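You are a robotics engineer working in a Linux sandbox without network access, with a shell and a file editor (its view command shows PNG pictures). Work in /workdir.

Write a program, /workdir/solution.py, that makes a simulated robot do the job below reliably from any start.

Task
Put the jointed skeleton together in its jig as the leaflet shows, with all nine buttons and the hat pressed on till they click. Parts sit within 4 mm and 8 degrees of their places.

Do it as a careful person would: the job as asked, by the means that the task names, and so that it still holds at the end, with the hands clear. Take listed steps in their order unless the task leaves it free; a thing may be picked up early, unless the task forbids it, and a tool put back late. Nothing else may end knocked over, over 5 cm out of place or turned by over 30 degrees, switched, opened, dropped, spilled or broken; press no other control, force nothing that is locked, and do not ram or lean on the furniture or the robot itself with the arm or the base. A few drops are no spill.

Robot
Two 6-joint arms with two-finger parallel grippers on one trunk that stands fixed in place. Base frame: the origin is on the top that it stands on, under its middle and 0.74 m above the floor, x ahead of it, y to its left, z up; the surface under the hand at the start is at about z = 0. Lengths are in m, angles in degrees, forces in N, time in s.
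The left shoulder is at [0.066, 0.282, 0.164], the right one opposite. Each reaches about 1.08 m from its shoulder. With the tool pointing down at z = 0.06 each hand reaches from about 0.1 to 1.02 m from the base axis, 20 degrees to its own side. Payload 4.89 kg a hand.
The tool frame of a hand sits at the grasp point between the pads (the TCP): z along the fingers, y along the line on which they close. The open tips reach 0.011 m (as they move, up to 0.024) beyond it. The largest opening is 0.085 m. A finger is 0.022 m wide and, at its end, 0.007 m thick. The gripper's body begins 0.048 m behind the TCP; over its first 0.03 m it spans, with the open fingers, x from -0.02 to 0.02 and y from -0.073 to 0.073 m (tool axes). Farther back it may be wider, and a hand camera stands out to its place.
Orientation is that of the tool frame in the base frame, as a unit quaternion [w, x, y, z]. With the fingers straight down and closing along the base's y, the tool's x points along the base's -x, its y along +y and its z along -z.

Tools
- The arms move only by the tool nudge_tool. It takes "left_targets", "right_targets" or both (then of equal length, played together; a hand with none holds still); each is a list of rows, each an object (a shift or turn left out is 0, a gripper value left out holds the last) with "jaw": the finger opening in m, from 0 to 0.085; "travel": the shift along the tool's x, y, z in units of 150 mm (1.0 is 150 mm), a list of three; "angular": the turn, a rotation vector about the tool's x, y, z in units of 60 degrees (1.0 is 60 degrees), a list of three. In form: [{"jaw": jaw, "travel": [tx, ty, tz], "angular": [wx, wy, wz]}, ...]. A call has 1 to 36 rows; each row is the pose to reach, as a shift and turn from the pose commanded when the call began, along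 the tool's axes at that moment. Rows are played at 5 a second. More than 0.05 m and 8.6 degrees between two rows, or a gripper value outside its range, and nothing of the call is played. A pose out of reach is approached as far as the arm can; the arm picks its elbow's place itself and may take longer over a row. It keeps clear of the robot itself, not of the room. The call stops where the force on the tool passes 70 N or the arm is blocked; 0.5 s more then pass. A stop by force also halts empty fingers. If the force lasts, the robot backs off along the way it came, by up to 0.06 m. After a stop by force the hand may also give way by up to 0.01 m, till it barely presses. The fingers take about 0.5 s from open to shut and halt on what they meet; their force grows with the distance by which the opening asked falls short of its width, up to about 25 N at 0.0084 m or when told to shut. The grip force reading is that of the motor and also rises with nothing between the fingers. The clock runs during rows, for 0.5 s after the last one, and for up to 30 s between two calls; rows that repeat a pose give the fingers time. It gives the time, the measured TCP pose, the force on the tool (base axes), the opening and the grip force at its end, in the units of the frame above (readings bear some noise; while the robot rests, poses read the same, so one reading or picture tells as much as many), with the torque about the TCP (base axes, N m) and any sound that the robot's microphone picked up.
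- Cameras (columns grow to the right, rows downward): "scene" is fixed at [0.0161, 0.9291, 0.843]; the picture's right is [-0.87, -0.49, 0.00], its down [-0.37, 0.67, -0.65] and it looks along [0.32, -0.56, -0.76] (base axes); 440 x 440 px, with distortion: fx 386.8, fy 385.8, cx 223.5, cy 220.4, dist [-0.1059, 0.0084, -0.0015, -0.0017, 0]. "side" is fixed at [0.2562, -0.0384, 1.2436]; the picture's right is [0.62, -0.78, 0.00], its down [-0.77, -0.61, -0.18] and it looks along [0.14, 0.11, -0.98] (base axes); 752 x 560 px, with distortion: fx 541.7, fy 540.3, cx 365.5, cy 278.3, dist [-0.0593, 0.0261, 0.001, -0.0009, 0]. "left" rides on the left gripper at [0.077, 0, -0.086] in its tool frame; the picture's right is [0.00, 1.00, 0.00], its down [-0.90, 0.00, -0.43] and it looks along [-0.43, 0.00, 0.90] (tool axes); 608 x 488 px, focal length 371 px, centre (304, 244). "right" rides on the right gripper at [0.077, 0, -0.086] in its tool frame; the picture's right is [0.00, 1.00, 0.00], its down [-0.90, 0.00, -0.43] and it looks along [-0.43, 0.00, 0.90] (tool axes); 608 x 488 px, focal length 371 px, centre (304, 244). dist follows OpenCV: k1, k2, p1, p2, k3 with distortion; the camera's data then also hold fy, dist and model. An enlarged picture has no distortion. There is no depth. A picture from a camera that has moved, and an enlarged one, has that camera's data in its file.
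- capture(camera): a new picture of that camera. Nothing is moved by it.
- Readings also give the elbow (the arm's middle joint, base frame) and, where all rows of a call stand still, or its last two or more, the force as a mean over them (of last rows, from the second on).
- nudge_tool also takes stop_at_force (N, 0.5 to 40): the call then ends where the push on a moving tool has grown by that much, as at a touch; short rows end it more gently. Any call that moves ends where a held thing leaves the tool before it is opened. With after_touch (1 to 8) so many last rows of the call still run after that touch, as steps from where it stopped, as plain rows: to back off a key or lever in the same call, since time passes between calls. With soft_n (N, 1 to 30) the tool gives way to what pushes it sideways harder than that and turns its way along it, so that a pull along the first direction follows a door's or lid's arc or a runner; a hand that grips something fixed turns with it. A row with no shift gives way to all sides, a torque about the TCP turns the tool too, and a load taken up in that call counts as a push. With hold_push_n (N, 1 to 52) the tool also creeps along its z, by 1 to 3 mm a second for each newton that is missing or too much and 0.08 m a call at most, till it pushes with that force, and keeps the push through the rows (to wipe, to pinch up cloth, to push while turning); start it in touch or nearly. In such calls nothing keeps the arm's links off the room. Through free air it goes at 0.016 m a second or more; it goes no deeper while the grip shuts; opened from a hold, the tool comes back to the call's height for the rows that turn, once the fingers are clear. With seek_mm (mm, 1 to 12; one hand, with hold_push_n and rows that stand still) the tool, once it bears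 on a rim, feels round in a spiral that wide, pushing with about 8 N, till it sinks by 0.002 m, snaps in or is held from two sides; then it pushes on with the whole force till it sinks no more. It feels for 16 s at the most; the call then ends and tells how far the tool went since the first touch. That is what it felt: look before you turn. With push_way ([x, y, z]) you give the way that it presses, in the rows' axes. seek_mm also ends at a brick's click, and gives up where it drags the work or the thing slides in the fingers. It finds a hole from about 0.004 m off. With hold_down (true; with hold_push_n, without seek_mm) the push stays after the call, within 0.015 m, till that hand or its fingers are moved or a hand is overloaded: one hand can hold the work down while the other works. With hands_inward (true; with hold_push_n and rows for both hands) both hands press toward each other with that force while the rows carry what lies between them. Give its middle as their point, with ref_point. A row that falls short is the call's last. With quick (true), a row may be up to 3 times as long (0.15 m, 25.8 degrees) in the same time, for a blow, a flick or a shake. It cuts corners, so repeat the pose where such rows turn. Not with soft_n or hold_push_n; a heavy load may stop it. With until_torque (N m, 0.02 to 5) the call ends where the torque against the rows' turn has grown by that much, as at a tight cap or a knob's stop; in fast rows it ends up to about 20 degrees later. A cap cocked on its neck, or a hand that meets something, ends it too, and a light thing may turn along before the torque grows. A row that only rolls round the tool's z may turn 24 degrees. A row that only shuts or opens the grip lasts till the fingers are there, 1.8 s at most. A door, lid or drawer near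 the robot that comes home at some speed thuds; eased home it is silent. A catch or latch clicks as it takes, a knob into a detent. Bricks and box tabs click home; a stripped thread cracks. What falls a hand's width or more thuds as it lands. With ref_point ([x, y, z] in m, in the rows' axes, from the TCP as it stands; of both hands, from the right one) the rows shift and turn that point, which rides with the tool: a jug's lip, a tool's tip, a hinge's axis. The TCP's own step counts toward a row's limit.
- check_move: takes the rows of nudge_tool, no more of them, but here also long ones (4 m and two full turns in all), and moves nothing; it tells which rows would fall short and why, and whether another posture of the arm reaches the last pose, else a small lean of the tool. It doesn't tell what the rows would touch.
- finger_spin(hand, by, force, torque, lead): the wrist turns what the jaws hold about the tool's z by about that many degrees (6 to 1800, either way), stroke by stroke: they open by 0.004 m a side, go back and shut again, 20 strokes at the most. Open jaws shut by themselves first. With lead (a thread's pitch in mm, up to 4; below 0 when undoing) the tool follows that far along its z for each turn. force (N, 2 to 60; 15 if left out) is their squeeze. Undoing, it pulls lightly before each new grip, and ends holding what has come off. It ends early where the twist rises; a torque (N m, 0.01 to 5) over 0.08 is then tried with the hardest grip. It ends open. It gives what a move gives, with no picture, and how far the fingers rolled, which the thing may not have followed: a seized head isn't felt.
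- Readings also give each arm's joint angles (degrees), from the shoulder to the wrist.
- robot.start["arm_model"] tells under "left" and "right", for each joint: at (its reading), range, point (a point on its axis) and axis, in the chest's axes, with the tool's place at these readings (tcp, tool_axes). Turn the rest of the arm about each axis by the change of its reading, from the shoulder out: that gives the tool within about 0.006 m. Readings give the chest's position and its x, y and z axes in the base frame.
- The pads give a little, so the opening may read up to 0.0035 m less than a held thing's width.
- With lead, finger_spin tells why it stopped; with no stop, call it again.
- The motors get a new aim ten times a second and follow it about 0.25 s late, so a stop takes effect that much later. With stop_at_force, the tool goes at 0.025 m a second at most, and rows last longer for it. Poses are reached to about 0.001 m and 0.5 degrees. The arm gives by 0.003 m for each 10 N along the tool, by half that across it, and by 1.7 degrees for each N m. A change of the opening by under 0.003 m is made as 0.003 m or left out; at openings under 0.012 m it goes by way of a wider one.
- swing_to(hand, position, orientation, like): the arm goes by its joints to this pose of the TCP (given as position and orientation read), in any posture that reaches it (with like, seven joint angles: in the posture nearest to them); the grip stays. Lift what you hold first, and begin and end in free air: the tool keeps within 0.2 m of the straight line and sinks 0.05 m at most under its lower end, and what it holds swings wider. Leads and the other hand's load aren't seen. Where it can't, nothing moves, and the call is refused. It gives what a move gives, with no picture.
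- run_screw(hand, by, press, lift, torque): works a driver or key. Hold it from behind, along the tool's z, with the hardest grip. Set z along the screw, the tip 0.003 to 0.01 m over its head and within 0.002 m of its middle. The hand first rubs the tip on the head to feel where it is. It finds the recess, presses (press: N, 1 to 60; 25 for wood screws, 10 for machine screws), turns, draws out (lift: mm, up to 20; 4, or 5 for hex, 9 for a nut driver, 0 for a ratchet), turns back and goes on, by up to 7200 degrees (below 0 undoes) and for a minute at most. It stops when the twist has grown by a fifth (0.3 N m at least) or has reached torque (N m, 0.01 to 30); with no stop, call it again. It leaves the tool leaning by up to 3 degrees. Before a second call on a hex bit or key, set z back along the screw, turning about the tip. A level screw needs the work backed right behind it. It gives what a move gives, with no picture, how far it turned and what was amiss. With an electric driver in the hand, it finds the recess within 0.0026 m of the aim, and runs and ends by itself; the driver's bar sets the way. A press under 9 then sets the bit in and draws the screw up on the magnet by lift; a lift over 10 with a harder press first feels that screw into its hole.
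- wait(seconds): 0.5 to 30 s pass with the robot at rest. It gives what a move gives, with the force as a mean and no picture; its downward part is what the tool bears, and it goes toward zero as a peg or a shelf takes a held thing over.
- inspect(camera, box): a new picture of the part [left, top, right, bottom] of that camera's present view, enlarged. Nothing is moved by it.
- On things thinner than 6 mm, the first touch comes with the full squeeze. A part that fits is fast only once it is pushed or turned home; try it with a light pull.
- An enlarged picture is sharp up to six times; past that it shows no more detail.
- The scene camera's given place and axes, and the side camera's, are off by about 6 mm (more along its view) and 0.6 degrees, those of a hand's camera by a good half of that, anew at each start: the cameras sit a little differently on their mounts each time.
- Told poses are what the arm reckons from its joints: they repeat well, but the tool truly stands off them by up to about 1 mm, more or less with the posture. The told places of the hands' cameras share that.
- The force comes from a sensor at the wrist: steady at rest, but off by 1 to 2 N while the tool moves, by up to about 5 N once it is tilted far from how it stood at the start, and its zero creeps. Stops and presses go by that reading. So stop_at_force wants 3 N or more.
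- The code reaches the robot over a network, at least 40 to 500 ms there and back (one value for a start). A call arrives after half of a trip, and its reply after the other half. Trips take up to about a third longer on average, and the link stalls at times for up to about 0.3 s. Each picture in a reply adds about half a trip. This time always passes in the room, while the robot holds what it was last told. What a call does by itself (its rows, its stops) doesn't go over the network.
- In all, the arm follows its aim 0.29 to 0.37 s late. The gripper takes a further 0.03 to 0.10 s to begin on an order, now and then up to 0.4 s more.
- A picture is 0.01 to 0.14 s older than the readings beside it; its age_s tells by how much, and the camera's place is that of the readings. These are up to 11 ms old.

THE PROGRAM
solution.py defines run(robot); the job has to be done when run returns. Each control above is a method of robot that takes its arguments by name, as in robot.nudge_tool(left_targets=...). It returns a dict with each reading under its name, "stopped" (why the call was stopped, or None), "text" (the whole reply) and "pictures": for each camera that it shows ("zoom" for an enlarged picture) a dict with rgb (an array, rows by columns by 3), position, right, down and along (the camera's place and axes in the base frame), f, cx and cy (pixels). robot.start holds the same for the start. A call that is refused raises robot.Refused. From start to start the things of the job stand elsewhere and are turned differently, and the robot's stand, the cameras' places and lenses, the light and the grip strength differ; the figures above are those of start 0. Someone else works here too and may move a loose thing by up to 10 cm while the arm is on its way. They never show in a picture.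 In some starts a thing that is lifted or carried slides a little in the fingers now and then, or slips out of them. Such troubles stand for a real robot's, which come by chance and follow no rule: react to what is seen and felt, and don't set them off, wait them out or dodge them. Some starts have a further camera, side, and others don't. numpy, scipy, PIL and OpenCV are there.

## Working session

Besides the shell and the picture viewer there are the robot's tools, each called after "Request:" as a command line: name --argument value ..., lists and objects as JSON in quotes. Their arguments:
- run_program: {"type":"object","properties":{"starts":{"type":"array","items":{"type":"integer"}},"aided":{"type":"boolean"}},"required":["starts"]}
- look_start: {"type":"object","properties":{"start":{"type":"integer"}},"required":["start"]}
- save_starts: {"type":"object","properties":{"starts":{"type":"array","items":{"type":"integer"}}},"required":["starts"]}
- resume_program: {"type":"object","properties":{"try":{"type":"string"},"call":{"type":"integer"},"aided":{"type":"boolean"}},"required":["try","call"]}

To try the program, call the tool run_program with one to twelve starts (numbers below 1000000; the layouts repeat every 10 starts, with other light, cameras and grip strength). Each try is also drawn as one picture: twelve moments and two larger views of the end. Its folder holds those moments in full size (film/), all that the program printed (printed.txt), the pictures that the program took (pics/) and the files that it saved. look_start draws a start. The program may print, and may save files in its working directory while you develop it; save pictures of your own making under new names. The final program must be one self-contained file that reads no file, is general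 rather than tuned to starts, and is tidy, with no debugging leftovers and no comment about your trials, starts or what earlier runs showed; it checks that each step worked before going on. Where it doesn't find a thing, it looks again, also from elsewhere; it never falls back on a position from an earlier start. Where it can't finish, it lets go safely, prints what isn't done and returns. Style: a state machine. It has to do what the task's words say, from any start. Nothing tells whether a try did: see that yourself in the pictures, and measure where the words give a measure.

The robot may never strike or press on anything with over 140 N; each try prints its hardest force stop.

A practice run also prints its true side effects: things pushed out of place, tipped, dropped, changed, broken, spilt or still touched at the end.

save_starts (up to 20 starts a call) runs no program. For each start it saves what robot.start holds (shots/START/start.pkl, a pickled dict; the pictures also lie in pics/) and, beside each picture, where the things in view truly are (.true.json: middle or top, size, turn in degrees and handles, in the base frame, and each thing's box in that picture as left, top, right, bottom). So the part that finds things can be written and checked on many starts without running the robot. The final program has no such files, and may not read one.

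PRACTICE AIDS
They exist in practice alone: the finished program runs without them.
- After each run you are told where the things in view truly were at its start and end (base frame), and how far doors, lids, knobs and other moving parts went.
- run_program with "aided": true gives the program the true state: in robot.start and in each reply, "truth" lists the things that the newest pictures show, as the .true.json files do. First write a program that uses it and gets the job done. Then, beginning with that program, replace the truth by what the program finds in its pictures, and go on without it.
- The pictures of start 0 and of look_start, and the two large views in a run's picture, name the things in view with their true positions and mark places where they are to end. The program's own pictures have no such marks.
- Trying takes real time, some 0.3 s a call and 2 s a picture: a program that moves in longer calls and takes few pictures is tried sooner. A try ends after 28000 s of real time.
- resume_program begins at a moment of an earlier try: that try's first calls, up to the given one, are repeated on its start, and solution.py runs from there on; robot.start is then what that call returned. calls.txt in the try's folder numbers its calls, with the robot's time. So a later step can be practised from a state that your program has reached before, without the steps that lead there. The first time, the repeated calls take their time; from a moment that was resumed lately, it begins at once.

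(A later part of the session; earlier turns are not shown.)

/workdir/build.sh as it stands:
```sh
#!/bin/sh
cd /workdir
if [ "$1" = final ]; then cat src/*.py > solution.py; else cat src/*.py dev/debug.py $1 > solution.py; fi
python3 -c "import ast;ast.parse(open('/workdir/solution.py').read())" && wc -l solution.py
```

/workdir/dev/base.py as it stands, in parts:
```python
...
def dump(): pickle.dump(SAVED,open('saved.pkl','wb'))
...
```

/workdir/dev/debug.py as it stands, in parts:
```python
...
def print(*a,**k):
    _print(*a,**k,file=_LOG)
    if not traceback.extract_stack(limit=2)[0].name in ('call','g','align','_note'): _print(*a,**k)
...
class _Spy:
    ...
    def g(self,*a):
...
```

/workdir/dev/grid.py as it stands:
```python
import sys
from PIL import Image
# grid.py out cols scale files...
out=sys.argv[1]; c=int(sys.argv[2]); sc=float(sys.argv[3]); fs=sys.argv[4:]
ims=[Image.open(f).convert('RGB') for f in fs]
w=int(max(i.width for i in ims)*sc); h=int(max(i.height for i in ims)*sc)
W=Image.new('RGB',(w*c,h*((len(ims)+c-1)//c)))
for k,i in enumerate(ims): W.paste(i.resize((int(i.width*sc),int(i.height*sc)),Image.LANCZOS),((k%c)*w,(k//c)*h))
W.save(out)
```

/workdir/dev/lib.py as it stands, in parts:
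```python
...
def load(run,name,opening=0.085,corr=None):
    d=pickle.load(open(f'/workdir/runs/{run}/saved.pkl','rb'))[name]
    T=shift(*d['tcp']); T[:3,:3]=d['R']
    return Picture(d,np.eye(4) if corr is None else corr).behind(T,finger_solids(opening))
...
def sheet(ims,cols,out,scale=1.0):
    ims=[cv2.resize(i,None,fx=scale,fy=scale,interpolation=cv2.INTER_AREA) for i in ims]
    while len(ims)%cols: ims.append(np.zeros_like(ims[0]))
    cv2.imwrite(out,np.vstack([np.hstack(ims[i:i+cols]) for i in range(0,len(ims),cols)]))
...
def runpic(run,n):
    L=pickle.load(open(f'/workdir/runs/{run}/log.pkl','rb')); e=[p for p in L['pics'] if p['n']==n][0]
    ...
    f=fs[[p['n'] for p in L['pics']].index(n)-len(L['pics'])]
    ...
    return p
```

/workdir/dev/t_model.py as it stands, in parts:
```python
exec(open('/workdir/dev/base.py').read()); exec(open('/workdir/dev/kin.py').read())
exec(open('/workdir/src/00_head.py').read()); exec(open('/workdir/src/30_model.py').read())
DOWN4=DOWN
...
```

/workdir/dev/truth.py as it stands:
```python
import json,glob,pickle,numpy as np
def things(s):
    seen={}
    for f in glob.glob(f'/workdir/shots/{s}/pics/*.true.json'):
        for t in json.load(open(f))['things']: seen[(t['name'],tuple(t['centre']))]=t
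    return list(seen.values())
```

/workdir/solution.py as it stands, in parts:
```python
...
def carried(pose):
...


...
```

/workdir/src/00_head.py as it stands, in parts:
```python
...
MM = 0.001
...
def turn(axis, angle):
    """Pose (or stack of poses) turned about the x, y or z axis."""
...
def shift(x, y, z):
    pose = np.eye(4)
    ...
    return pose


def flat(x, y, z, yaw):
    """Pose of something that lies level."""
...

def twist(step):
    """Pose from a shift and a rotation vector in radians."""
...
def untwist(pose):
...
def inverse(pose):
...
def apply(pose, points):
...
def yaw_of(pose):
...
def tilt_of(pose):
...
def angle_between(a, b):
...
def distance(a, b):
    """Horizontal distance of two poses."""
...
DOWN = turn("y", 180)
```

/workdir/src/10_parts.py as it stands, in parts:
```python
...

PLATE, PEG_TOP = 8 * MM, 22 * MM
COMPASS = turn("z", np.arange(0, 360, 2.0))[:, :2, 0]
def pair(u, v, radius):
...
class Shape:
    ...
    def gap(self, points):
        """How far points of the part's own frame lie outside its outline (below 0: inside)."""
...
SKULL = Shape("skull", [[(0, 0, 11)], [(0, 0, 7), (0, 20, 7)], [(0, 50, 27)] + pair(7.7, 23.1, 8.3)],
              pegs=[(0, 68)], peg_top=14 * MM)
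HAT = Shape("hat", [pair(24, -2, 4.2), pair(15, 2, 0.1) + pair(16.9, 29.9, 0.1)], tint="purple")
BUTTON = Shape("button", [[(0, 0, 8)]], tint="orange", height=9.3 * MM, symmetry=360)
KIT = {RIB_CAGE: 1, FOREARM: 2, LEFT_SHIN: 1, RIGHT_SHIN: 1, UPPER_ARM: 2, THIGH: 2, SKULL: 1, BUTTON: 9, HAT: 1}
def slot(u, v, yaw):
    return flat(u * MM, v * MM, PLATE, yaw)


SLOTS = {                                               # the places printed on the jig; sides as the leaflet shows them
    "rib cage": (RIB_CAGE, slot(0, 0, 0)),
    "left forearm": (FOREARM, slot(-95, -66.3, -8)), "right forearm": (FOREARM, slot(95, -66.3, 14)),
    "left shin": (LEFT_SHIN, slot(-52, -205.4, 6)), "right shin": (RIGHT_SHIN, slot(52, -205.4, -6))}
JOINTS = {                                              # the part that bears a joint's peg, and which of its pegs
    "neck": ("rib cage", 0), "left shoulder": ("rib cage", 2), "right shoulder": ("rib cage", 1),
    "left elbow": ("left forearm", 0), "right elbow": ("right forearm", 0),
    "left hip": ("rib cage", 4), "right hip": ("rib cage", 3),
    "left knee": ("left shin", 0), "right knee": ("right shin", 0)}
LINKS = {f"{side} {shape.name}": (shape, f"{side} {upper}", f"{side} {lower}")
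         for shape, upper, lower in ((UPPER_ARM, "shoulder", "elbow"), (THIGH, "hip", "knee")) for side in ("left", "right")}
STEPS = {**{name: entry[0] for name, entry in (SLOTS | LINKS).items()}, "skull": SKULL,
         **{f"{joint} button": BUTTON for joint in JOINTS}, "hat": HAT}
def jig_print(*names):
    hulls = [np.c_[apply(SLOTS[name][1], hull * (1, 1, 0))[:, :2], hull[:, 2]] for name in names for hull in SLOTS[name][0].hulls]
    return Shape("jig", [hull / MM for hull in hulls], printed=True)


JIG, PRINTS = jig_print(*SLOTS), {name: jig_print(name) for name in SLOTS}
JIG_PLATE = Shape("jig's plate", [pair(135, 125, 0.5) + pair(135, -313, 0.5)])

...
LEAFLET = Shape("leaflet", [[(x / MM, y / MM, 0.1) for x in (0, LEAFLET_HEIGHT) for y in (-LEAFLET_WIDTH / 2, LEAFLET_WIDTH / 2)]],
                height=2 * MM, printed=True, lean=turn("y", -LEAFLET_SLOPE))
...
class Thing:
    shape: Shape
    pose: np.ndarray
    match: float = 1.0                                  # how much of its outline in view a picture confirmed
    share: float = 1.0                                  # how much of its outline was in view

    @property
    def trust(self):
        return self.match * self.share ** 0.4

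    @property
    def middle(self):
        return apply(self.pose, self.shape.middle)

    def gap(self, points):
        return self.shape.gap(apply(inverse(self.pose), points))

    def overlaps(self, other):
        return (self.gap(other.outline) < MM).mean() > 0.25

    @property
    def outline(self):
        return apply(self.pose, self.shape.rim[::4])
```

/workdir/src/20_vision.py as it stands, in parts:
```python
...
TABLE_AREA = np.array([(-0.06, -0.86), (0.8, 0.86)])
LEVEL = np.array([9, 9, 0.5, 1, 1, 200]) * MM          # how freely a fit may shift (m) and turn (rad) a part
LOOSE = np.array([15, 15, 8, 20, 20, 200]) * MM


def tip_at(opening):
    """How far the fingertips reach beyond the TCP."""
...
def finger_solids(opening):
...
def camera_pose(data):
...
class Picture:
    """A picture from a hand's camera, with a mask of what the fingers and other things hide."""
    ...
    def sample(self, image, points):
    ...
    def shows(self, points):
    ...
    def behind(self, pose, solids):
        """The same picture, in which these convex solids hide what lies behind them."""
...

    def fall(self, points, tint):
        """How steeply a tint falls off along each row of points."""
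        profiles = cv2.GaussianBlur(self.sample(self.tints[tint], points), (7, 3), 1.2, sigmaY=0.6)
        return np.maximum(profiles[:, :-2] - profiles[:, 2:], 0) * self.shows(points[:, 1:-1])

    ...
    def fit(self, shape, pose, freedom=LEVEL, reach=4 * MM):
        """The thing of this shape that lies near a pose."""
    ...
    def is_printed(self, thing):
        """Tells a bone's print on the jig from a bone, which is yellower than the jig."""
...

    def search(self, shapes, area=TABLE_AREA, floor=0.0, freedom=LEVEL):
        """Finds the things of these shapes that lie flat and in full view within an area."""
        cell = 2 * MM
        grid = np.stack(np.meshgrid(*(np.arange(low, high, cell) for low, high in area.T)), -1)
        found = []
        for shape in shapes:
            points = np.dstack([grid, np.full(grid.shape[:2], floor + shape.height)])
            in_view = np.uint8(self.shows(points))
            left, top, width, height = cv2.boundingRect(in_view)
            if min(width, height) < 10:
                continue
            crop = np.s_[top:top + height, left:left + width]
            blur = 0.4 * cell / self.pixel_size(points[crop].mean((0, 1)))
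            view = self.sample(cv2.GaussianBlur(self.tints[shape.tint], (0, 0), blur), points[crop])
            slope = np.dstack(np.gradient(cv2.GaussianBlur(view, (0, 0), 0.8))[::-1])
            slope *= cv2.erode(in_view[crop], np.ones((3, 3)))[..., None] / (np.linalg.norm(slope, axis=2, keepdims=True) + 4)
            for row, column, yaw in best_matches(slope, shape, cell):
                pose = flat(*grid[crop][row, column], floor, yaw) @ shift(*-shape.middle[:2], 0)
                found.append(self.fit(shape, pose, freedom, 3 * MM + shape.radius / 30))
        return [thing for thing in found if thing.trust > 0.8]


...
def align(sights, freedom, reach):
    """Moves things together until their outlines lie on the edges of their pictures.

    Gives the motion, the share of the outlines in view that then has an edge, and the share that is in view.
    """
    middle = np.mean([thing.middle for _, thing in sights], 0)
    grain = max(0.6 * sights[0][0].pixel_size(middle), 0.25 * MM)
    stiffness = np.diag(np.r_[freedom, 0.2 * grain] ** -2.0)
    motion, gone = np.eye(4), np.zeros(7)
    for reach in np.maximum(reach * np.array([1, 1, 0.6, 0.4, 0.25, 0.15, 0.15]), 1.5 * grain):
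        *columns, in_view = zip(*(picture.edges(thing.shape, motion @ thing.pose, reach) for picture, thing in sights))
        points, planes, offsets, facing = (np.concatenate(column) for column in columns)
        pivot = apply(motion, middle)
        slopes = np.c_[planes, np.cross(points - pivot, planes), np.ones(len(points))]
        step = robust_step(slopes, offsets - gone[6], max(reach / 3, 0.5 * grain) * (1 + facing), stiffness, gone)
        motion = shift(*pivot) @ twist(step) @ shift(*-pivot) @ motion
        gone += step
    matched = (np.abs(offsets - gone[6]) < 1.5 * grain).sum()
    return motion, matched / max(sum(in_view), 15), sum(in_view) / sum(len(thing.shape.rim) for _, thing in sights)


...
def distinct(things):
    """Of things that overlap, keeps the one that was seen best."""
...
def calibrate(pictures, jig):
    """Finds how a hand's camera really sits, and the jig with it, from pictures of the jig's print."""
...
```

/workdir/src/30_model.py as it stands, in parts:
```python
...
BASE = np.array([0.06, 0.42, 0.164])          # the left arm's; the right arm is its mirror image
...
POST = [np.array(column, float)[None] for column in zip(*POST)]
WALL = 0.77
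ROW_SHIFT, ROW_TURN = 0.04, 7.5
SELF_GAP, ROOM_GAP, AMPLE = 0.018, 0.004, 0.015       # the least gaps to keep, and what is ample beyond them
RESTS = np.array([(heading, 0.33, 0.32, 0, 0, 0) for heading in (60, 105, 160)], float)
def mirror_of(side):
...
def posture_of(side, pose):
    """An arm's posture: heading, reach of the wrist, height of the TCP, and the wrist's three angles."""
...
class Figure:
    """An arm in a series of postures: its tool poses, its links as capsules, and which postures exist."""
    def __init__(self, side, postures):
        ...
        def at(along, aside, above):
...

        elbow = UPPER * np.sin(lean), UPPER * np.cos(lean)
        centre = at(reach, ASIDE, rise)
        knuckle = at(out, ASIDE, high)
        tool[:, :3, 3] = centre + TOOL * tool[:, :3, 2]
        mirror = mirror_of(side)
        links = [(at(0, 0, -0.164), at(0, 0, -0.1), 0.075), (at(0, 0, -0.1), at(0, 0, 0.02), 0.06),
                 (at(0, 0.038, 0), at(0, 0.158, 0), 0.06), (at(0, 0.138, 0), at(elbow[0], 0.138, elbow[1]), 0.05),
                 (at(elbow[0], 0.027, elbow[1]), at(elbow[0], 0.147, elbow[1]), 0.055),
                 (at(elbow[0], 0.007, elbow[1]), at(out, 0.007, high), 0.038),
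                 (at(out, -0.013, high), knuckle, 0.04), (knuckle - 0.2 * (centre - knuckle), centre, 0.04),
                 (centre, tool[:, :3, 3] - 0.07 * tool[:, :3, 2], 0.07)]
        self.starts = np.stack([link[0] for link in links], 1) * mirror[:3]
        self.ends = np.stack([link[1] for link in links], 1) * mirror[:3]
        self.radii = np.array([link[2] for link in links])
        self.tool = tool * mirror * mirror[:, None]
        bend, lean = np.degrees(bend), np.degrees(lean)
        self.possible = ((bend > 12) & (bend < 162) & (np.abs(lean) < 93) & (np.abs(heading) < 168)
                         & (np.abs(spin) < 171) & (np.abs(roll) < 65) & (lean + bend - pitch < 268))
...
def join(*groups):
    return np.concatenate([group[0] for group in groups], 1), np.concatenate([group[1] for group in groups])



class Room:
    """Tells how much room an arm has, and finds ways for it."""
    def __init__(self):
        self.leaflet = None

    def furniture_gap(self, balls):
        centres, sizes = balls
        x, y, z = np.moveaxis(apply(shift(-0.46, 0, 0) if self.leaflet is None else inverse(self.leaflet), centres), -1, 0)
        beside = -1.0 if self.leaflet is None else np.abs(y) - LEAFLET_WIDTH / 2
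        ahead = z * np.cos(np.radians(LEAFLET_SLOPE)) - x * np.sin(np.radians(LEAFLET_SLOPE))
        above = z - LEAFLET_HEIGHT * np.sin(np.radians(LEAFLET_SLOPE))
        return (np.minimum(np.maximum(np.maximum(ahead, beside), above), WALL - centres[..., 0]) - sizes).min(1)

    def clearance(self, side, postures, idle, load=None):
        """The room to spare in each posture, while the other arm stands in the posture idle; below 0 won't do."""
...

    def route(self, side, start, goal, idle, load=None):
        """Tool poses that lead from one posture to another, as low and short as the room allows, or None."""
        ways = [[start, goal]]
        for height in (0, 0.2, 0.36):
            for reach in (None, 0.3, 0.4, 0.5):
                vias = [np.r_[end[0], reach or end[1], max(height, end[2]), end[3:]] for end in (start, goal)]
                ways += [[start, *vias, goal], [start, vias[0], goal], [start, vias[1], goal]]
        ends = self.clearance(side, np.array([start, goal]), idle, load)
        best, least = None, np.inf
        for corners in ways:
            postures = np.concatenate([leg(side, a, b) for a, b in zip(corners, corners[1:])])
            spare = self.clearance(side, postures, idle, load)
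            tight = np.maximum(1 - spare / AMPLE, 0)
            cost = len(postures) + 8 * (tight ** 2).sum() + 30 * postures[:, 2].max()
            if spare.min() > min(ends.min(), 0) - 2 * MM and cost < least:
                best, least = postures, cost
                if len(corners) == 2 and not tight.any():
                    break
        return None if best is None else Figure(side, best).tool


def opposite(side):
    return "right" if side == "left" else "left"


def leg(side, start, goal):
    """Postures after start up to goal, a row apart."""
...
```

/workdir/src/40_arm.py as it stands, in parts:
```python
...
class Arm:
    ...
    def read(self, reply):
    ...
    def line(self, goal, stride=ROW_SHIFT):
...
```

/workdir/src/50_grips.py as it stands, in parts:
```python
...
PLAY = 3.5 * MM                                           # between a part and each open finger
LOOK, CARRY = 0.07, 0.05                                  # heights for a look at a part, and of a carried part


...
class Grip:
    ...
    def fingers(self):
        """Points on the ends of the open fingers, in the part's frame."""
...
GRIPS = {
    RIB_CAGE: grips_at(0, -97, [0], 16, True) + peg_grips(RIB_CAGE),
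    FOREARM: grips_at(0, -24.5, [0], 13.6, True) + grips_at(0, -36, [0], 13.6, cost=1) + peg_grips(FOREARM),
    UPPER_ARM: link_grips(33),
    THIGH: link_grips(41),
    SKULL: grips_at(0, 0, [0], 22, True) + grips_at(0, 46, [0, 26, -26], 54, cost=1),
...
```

```bash
cd /workdir && cat > /tmp/t.py <<'EOF'
exec(open('/workdir/dev/lib.py').read())
ims=[]
Y,X=np.meshgrid(np.arange(-0.85,0.85,0.0022),np.arange(0.9,0.62,-0.0022))
for s in (10,41,22,3,34,25,6,27,28,9):
    im=np.zeros(X.shape+(3,),np.uint8)
    for n in [f'{a}{i}' for i in (0,1,2,3,4) for a in ('left','right')]:
        p=load(f'009_start{s}',n); P=np.dstack([X,Y,0*X]); m=p.shows(P)&((Y>0)==n.startswith('left')); im[m]=np.uint8(p.sample(p.rgb,P))[:,:,::-1][m]
    for x in (0.75,0.8,0.85):
        for c in range(0,im.shape[1],60): cv2.line(im,(c,int((0.9-x)/0.0022)),(c+8,int((0.9-x)/0.0022)),(0,255,255))
    ims.append(im)
sheet(ims,2,'/tmp/g.png',1)
EOF
python3 /tmp/t.py
cat > /tmp/t2.py <<'EOF'
import re
src=open('/workdir/dev/lib.py').read()
exec(src)
np.set_printoptions(suppress=True,precision=2,linewidth=200)
L=pickle.load(open('/workdir/runs/012_start0/log.pkl','rb')); st=L['states'][min(L['states'])]
pics={p['n']:runpic('012_start0',p['n']) for p in L['pics']}
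cal={s:[p for p in L['pics'] if p['side']==s and np.allclose(p['corr'],np.eye(4))] for s in ('left','right')}
for h in (8,8.5,9):
    JIG.rim[:,2]=h*MM; JIG.middle[2]=h*MM
    for side in ('left','right'):
        ps=[pics[p['n']] for p in cal[side]][-6:]
        X,J,ok=calibrate(ps,st['jig']); out=[];held=[]
        for p in L['pics']:
            q=pics[p['n']]
            if p['side']==side and len(q.fits)==1 and q.fits[0].shape in KIT and abs(q.before[0].pose[2,3])<0.001:
                q.camera=q.told@X; t=q.before[0]; f=q.fit(t.shape,flat(*q.fits[0].pose[:2,3],0,yaw_of(q.fits[0].pose)),np.array([9,9,3,1,1,200])*MM); out.append(f.pose[2,3]*1e3)
            if p['side']==side and len(q.fits)>1 and q.before[0].pose[2,3]>0.04:
                q.camera=q.told@X; t=q.before[0]; f=q.fit(t.shape,t.pose,np.array([4,4,.3,2,2,30])*MM,3*MM); held.append((inverse(q.tool)@(f.pose-t.pose))[:2,3]*1e3)
        print(h,side,ok.round(2),untwist(X)*1e3,'dz',np.array(out),'held',np.array(held).tolist().__repr__() if 0 else np.array(held).ravel())
EOF
python3 /tmp/t2.py
```

```text
8 left 0.99 [ 4.76 -3.6   0.46 10.46 -3.17  0.79] dz [-0.39 -0.67 -1.01 -1.02 -1.17] held [ 1.04  0.17 -1.35 -0.04 -0.72  1.43 -0.07  0.51]
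8 right 0.99 [ 1.96  2.16 -1.55 -4.51  8.71  1.9 ] dz [-1.47 -0.52 -1.01 -1.18] held [-0.26 -0.06  0.09 -0.41 -0.12  0.1   0.25  0.32]
8.5 left 0.99 [ 4.76 -3.38  0.01 10.46 -3.16  0.78] dz [ 0.09 -0.17 -0.51 -0.53 -0.68] held [ 0.84  0.16 -1.52 -0.08 -0.84  1.56 -0.28  0.48]
8.5 right 0.99 [ 1.96  2.37 -2.   -4.52  8.72  1.89] dz [-0.97 -0.02 -0.52 -0.68] held [-0.34 -0.07 -0.09 -0.41 -0.29  0.07  0.09  0.33]
9 left 0.99 [ 4.76 -3.17 -0.44 10.46 -3.16  0.77] dz [ 0.57  0.31 -0.02 -0.03 -0.19] held [ 0.64  0.14 -1.61 -0.14 -0.95  1.49 -0.46  0.48]
9 right 0.99 [ 1.96  2.59 -2.45 -4.52  8.71  1.89] dz [-0.47  0.46 -0.03 -0.19] held [-0.41 -0.08 -0.27 -0.41 -0.46  0.05 -0.05  0.33]
```

View /tmp/g.png

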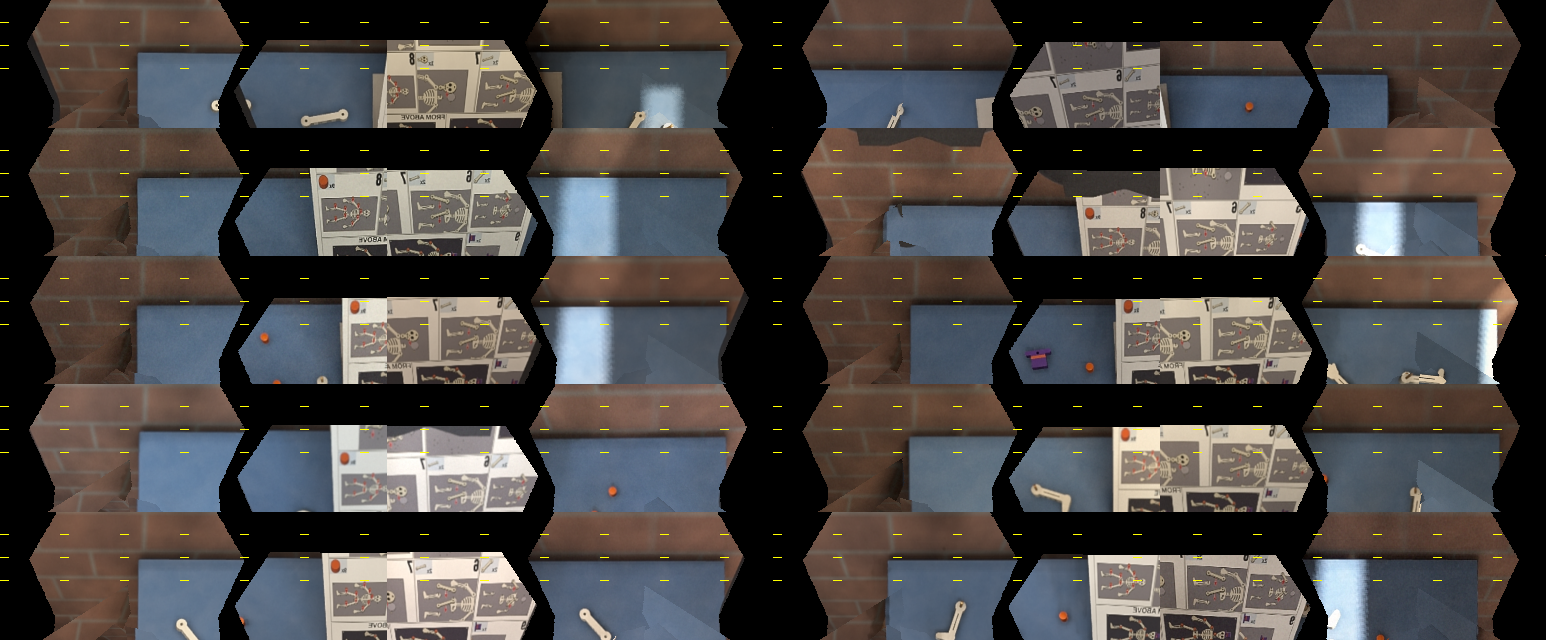

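```bash
cd /workdir && cat > /tmp/t.py <<'EOF'
exec(open('/workdir/dev/lib.py').read())
np.set_printoptions(suppress=True,precision=3,linewidth=200)
for s in (10,41,22,3,34,25,6,27,28,9):
    ps=[load(f'009_start{s}',f'{a}{i}') for i in range(5) for a in ('left','right')]
    # table edge
    X,Y=np.meshgrid(np.arange(0.64,0.9,0.002),np.r_[np.arange(-0.6,-0.36,0.005),np.arange(0.4,0.6,0.005)]); P=np.dstack([X,Y,0*X]); e=[]
    for p in ps:
        m=p.shows(P).all(1)
        if m.sum()>15: e.append(X[0,1+np.median(-np.diff(-p.sample(p.tints['orange'],P)[m],axis=1),0).argmax()])
    # wall by plane sweep
    sc=[]; xs=np.arange(0.72,0.95,0.004)
    for x in xs:
        Y2,Z2=np.meshgrid(np.arange(-0.9,0.9,0.003),np.arange(0.02,0.3,0.003)); P=np.dstack([x+0*Y2,Y2,Z2]); v=[]
        for p in ps:
            m=p.shows(P)&(np.abs(Y2)>0.36); g=p.sample(p.rgb[...,1].copy(),P); g=cv2.GaussianBlur(g,(0,0),1)-cv2.GaussianBlur(g,(0,0),5); v.append((m,g))
        t=0
        for i in range(len(v)):
            for j in range(i):
                m=v[i][0]&v[j][0]
                if m.sum()>800: t+=np.corrcoef(v[i][1][m],v[j][1][m])[0,1]*m.sum()/1e4
        sc.append(t)
    print(s,'edge',np.array(e),'wall',xs[np.argmax(sc)].round(3),round(max(sc),2),round(np.median(sc),2))
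EOF
python3 /tmp/t.py;  python3 dev/grid.py /tmp/g.png 3 1 shots/3/pics/*scene.png shots/41/pics/*scene.png shots/13/pics/*scene.png
```

```text
10 edge [0.79  0.788] wall 0.72 0 0.0
41 edge [0.738 0.748] wall 0.72 0 0.0
22 edge [0.794 0.794] wall 0.72 0 0.0
3 edge [0.74  0.732] wall 0.72 0 0.0
34 edge [0.792 0.794] wall 0.72 0 0.0
25 edge [0.788 0.796] wall 0.72 0 0.0
6 edge [0.784 0.798] wall 0.72 0 0.0
27 edge [0.796 0.788] wall 0.72 0 0.0
28 edge [0.796 0.8  ] wall 0.72 0 0.0
9 edge [0.798 0.798] wall 0.72 0 0.0
```

View /tmp/g.png

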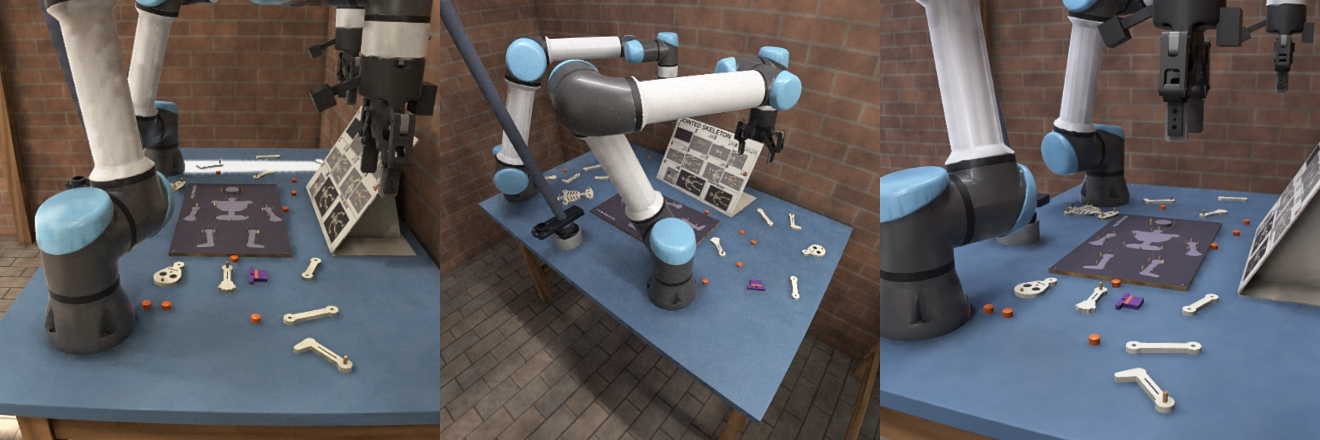

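```bash
cd /workdir && python3 dev/grid.py /tmp/g.png 5 0.72 $(for s in 10 11 12 23 14 15 16 17 18 19 20 21 22 33 24 25 26 27 28 29; do ls shots/$s/pics/*scene.png; done)
```

```text
(no output)
```

View /tmp/g.png

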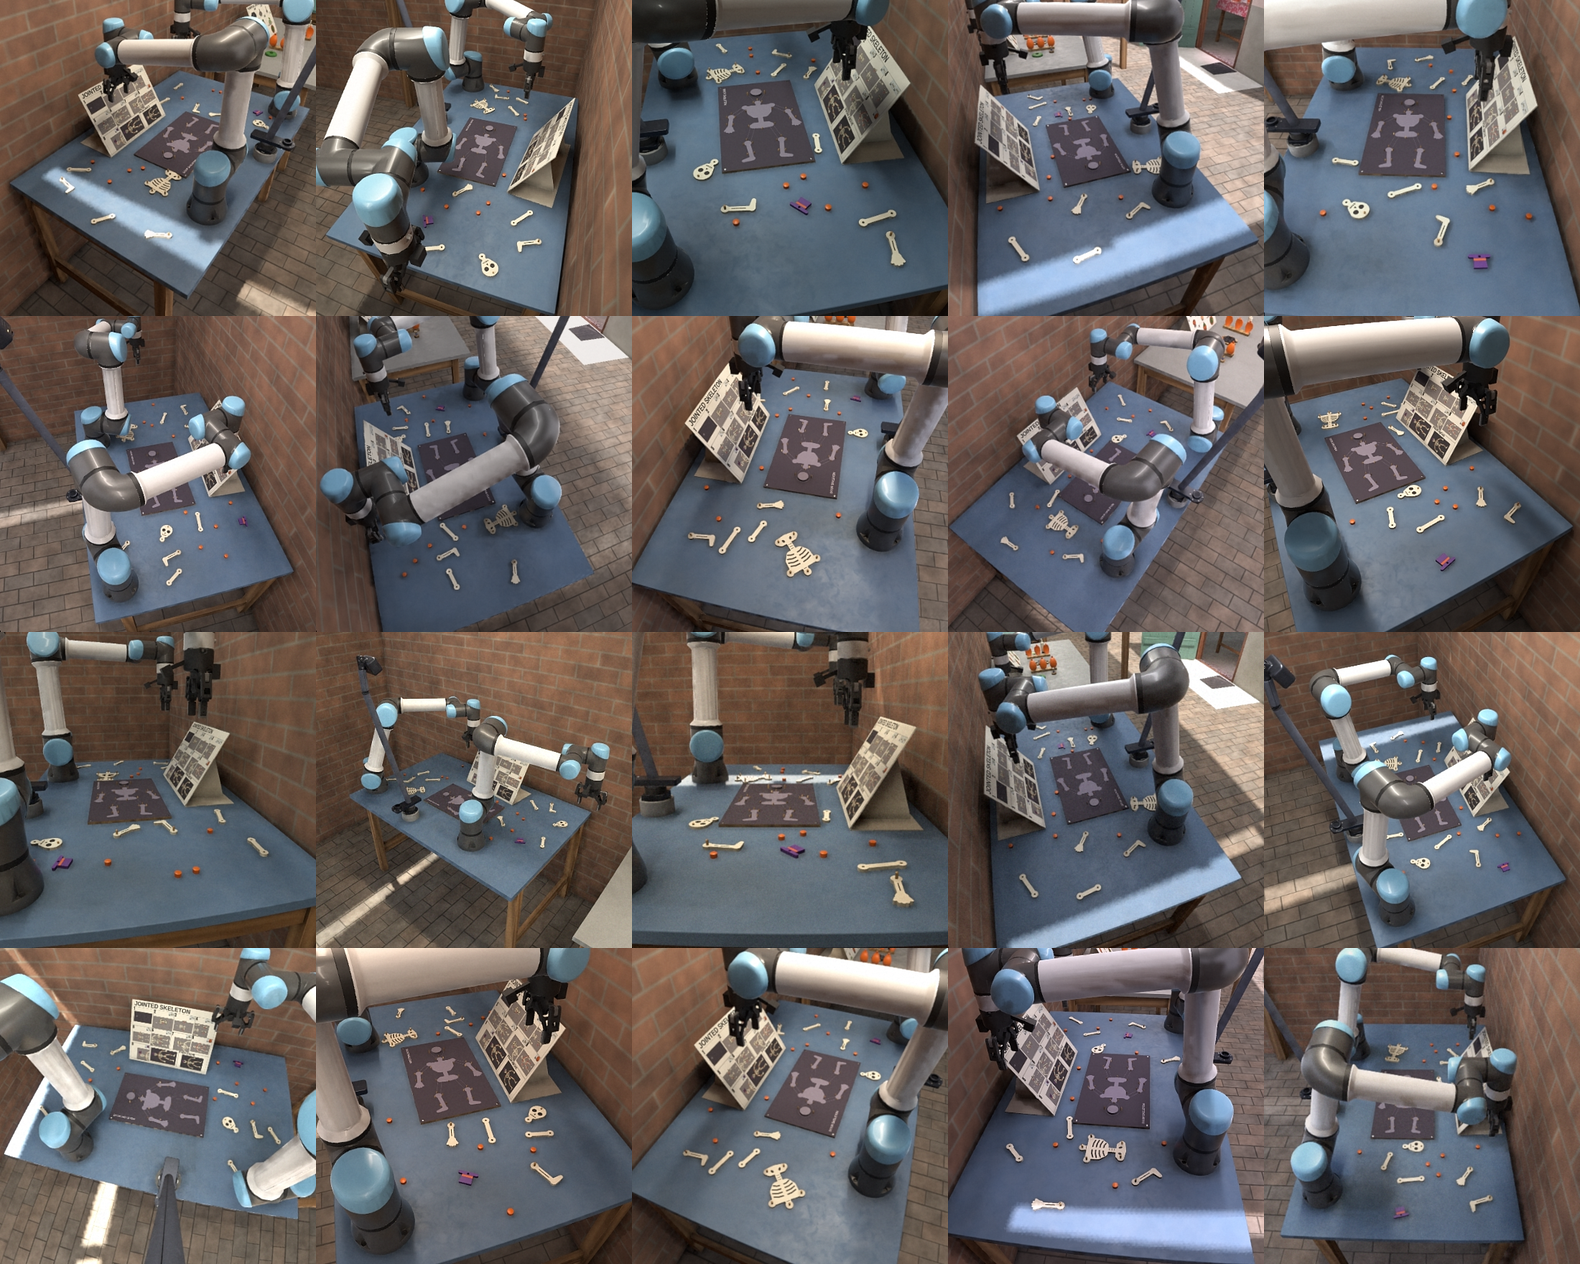

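```bash
cd /workdir && cp -r src /tmp/src_v1 && python3 - <<'EOF'
p='src/10_parts.py'; s=open(p).read()
s=s.replace('PLATE, PEG_TOP = 8 * MM, 22 * MM','PLATE, PEG_TOP, JIG_TOP = 8 * MM, 22 * MM, 8.9 * MM')
s=s.replace('flat(u * MM, v * MM, PLATE, yaw)','flat(u * MM, v * MM, JIG_TOP, yaw)')
s=s.replace('[hull / MM for hull in hulls], printed=True)','[hull / MM for hull in hulls], height=JIG_TOP, printed=True)')
s=s.replace('pair(135, -313, 0.5)])','pair(135, -313, 0.5)], height=JIG_TOP)')
s=s.replace('''    @property
    def trust''','''    askew: bool = False                                 # it doesn't lie flat on the table

    @property
    def trust''').replace("in view\n\n    askew","in view\n    askew")
open(p,'w').write(s)

p='src/20_vision.py'; s=open(p).read()
s=s.replace('''LOOSE = np.array([15, 15, 8, 20, 20, 200]) * MM
''','''LOOSE = np.array([15, 15, 8, 20, 20, 200]) * MM
ASKEW = np.array([9, 9, 6, 150, 150, 200]) * MM
''')
s=s.replace('''    def search(self, shapes, area=TABLE_AREA, floor=0.0, freedom=LEVEL):
        """Finds the things of these shapes that lie flat and in full view within an area."""''','''    def table_edge(self):
        """How far ahead the table ends, if the picture shows that."""
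        x, y = np.meshgrid(np.arange(0.62, 0.9, 2 * MM), np.arange(-0.6, 0.6, 5 * MM))
        points = np.dstack([x, y, 0 * x])
        profiles = self.sample(self.tints["orange"], points)[self.shows(points).all(1)]
        return x[0, np.median(np.diff(profiles), 0).argmax()] if len(profiles) > 15 else None

    def search(self, shapes, floor=0.0, freedom=LEVEL, trust=0.8):
        """Finds the things of these shapes that lie at about the height of a floor."""''')
s=s.replace('in area.T))','in TABLE_AREA.T))').replace('if thing.trust > 0.8]','if thing.trust > trust]')
open(p,'w').write(s)

p='src/30_model.py'; s=open(p).read()
s=s.replace('WALL = 0.77\n','').replace('SELF_GAP, ROOM_GAP, AMPLE = 0.018, 0.004, 0.015 ','SELF_GAP, ROOM_GAP, AMPLE = 0.018, 0.004, 0.018 ')
s=s.replace('elbow[1]), 0.055),','elbow[1]), 0.07),').replace('(at(out, -0.013, high), knuckle, 0.04)','(at(out, -0.013, high), knuckle, 0.05)')
s=s.replace('''        self.leaflet = None

''','''        self.leaflet = None
        self.wall = 0.7                       # how far ahead there is room

''').replace('WALL - centres','self.wall - centres')
a=s.index('    def route('); b=s.index('def opposite')
s=s[:a]+'''    def routes(self, side, start, goal, idle, load=None):
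        """Series of tool poses that lead from one posture to another; first those that are low, short and roomy."""
        direct = leg(side, start, goal)
        if self.clearance(side, direct, idle, load).min() > AMPLE:
            yield Figure(side, direct).tool
        ways = [direct]
        for height in (0, 0.2, 0.36):
            for reach in (None, 0.3, 0.4, 0.5):
                vias = [np.r_[end[0], reach or end[1], max(height, end[2]), end[3:]] for end in (start, goal)]
                for corners in ([start, *vias, goal], [start, vias[0], goal], [start, vias[1], goal]):
                    ways.append(np.concatenate([leg(side, a, b) for a, b in zip(corners, corners[1:])]))
        least = min(self.clearance(side, np.array([start, goal]), idle, load).min(), 0) - 2 * MM
        costs = []
        for postures in ways:
            spare = self.clearance(side, postures, idle, load)
            tight = np.maximum(1 - spare / AMPLE, 0)
            costs.append(len(postures) + 8 * (tight ** 2).sum() + 30 * postures[:, 2].max() if spare.min() > least else np.inf)
        for index in np.argsort(costs)[:12]:
            if costs[index] < np.inf:
                yield Figure(side, ways[index]).tool


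'''+s[b:]
s=s.replace('''groups])



class Room''','''groups])


class Room''')
open(p,'w').write(s)
EOF
cat > src/40_arm.py <<'EOF'


# ---------------------------------------------------------------- moving an arm

class Setback(Exception):
    """Something didn't go as planned."""


def deeper(tool, depth):
    """A tool pose moved along the fingers."""
    return tool @ shift(0, 0, depth)


class Arm:
    def __init__(self, robot, side):
        self.robot, self.side = robot, side
        self.clicked = False
        self.read(robot.start)
        self.aim = self.pose                              # the pose that the arm was last told
        self.lens = robot.start["pictures"][side]
        self.mount = inverse(self.pose) @ camera_pose(self.lens)
        self.correction = np.eye(4)                       # from the camera's told pose to its true one

    def read(self, reply):
        w, *axis = reply[f"{self.side}_orientation"]
        self.pose = shift(*reply[f"{self.side}_position"])
        self.pose[:3, :3] = Rotation.from_quat([*axis, w]).as_matrix()
        self.opening = reply[f"{self.side}_width"]
        self.clicked |= any(sound in str(reply.get("heard")) for sound in ("snap", "click"))

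    @property
    def posture(self):
        return posture_of(self.side, self.aim)

    def targets(self, poses, jaw=None):
        """Tool poses as the rows of a call."""
        rows, last = [], np.zeros(3)
        for pose in poses:
            step = untwist(inverse(self.aim) @ pose)
            angles = np.degrees(step[3:])
            if np.linalg.norm(angles - last) > 180:
                angles *= 1 - 360 / np.linalg.norm(angles)
            rows.append({"travel": (step[:3] / 0.15).tolist(), "angular": (angles / 60).tolist()})
            last = angles
        if jaw is not None:
            rows[0]["jaw"] = float(jaw)
        return {f"{self.side}_targets": rows}

    def allows(self, poses):
        """Asks the robot whether the arm can go through these tool poses."""
        picks = np.unique(np.linspace(0, len(poses) - 1, 36).round().astype(int))
        return "fall short" not in self.robot.check_move(**self.targets([poses[i] for i in picks]))["text"]

    def play(self, poses, jaw=None, **options):
        """Goes through tool poses. Gives the reason if the robot stopped on the way, else None."""
        for first in range(0, len(poses), 20):
            batch = poses[first:first + 20]
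            reply = self.robot.nudge_tool(**self.targets(batch, jaw), **options)
            self.read(reply)
            self.aim = self.pose if reply["stopped"] else batch[-1]
            if reply["stopped"]:
                return reply["stopped"]
        return None

    def follow(self, poses, jaw=None):
        """Goes through tool poses in free air, and comes to rest."""
        stopped = self.play([*poses, poses[-1]], jaw)
        error = np.linalg.norm((self.pose - poses[-1])[:3, 3])
        if error > 3 * MM or angle_between(self.pose, poses[-1]) > 2:
            self.aim = self.pose
        if stopped or error > 15 * MM:
            raise Setback(stopped or f"the {self.side} arm fell short")

    def line(self, goal, stride):
        step = untwist(inverse(self.aim) @ goal)
        count = int(max(np.linalg.norm(step[:3]) / stride, np.degrees(np.linalg.norm(step[3:])) / ROW_TURN)) + 1
        return [self.aim @ twist(step * (i + 1) / count) for i in range(count)]

    def retreat(self, height, stride=0.015):
        """Draws the hand back along its fingers until it is so much higher."""
        self.follow(self.line(raised(self.aim, height), stride))

    def settle(self, goal):
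        """Goes to a pose and takes out what the joints fall short by."""
        self.follow(self.line(goal, 0.02))
        for _ in range(3):
            error = untwist(inverse(self.pose) @ goal)
            if np.linalg.norm(error[:2]) < 0.35 * MM and np.degrees(np.linalg.norm(error[3:])) < 0.5:
                break
            self.follow([self.aim @ twist(0.85 * error)])

    def feel(self, goal, force, stride=2 * MM):
        """Goes slowly along the fingers as far as a goal, unless it meets this force, and ends barely pressing."""
        start = self.aim
        stopped = self.play(self.line(deeper(start, self.short_of(goal)), stride), stop_at_force=force)
        reached = deeper(start, (inverse(start) @ self.pose)[2, 3])
        if stopped:
            self.aim = reached
        elif self.short_of(goal) > MM:
            self.play([reached])

    def short_of(self, goal):
        """How far a tool pose still lies ahead of the fingers."""
        return (inverse(self.pose) @ goal)[2, 3]

    def grip(self, opening):
        self.play([self.aim] * 2, opening)

    def picture(self, point=None, radius=None):
        """A picture of all that the camera sees, or an enlarged one of what lies round a point."""
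        if point is None:
            return self.develop(self.robot.capture(camera=self.side)["pictures"][self.side])
        x, y, depth = apply(inverse(self.pose @ self.mount @ self.correction), point)
        focal = self.lens["f"] / depth
        return self.enlarge(self.lens["cx"] + focal * x, self.lens["cy"] + focal * y, focal * radius)

    def enlarge(self, column, row, radius):
        size = np.array(self.lens["rgb"].shape[1::-1])
        half = size / 2 * np.clip(2 * radius / size[1], 0.2, 1)
        middle = np.clip((column, row), half, size - half)
        box = [int(value) for value in np.r_[middle - half, middle + half].round()]
        return self.develop(self.robot.inspect(camera=self.side, box=box)["pictures"]["zoom"])

    def develop(self, data):
        return Picture(data, self.correction).behind(self.pose, finger_solids(self.opening))


def raised(tool, height):
    """Tool poses drawn back along the fingers until they are so much higher."""
    tool = tool.copy()
    tool[..., :3, 3] += height * tool[..., :3, 2] / tool[..., 2:3, 2]
    return tool
EOF
python3 - <<'EOF'
p='/workdir/src/50_grips.py'; s=open(p).read()
s=s.replace('''LOOK, CARRY = 0.07, 0.05                                  # heights for a look at a part, and of a carried part
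''','')
open(p,'w').write(s)
EOF
cat > src/55_table.py <<'EOF'


# ---------------------------------------------------------------- what lies on the table

class Table:
    """What is known of the jig, the parts that lie about and the parts that are fitted."""

    def __init__(self):
        self.jig = None
        self.loose = []
        self.fitted = {}                                  # by their steps

    @property
    def plate(self):
        return Thing(JIG_PLATE, self.jig)

    def lying(self, shape):
        return [thing for thing in self.loose if thing.shape is shape]

    def note(self, picture):
        """Adds the things that a picture shows lying flat on the table."""
        picture = picture.behind_things(self.fitted.values())
        self.loose = distinct([thing for thing in picture.search(KIT) if self.plate.gap(thing.middle) > 0] + self.loose)

    def note_stray(self, picture, shape):
        """Adds a part that has come to lie on the jig, or askew on something else."""
        picture = picture.behind_things([*self.fitted.values(), *self.loose])
        found = [thing for floor in (0.005, 0.015, 0.025) for thing in picture.search([shape], floor, ASKEW, 0.7)
                 if -3 * MM < thing.middle[2] - shape.height < 0.04 and not (shape.tint == "pale" and picture.is_printed(thing))]
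        for thing in distinct(found)[:1]:
            thing.askew = True
            self.loose.append(thing)

    def sights(self, picture):
        """What a picture may show of the prints and the fitted bones, each with what lies above it masked."""
        sights = []
        things = [*self.fitted.values(), *(Thing(shape, self.jig) for name, shape in PRINTS.items() if name not in self.fitted)]
        for layer in (3, 2, 1, 0):
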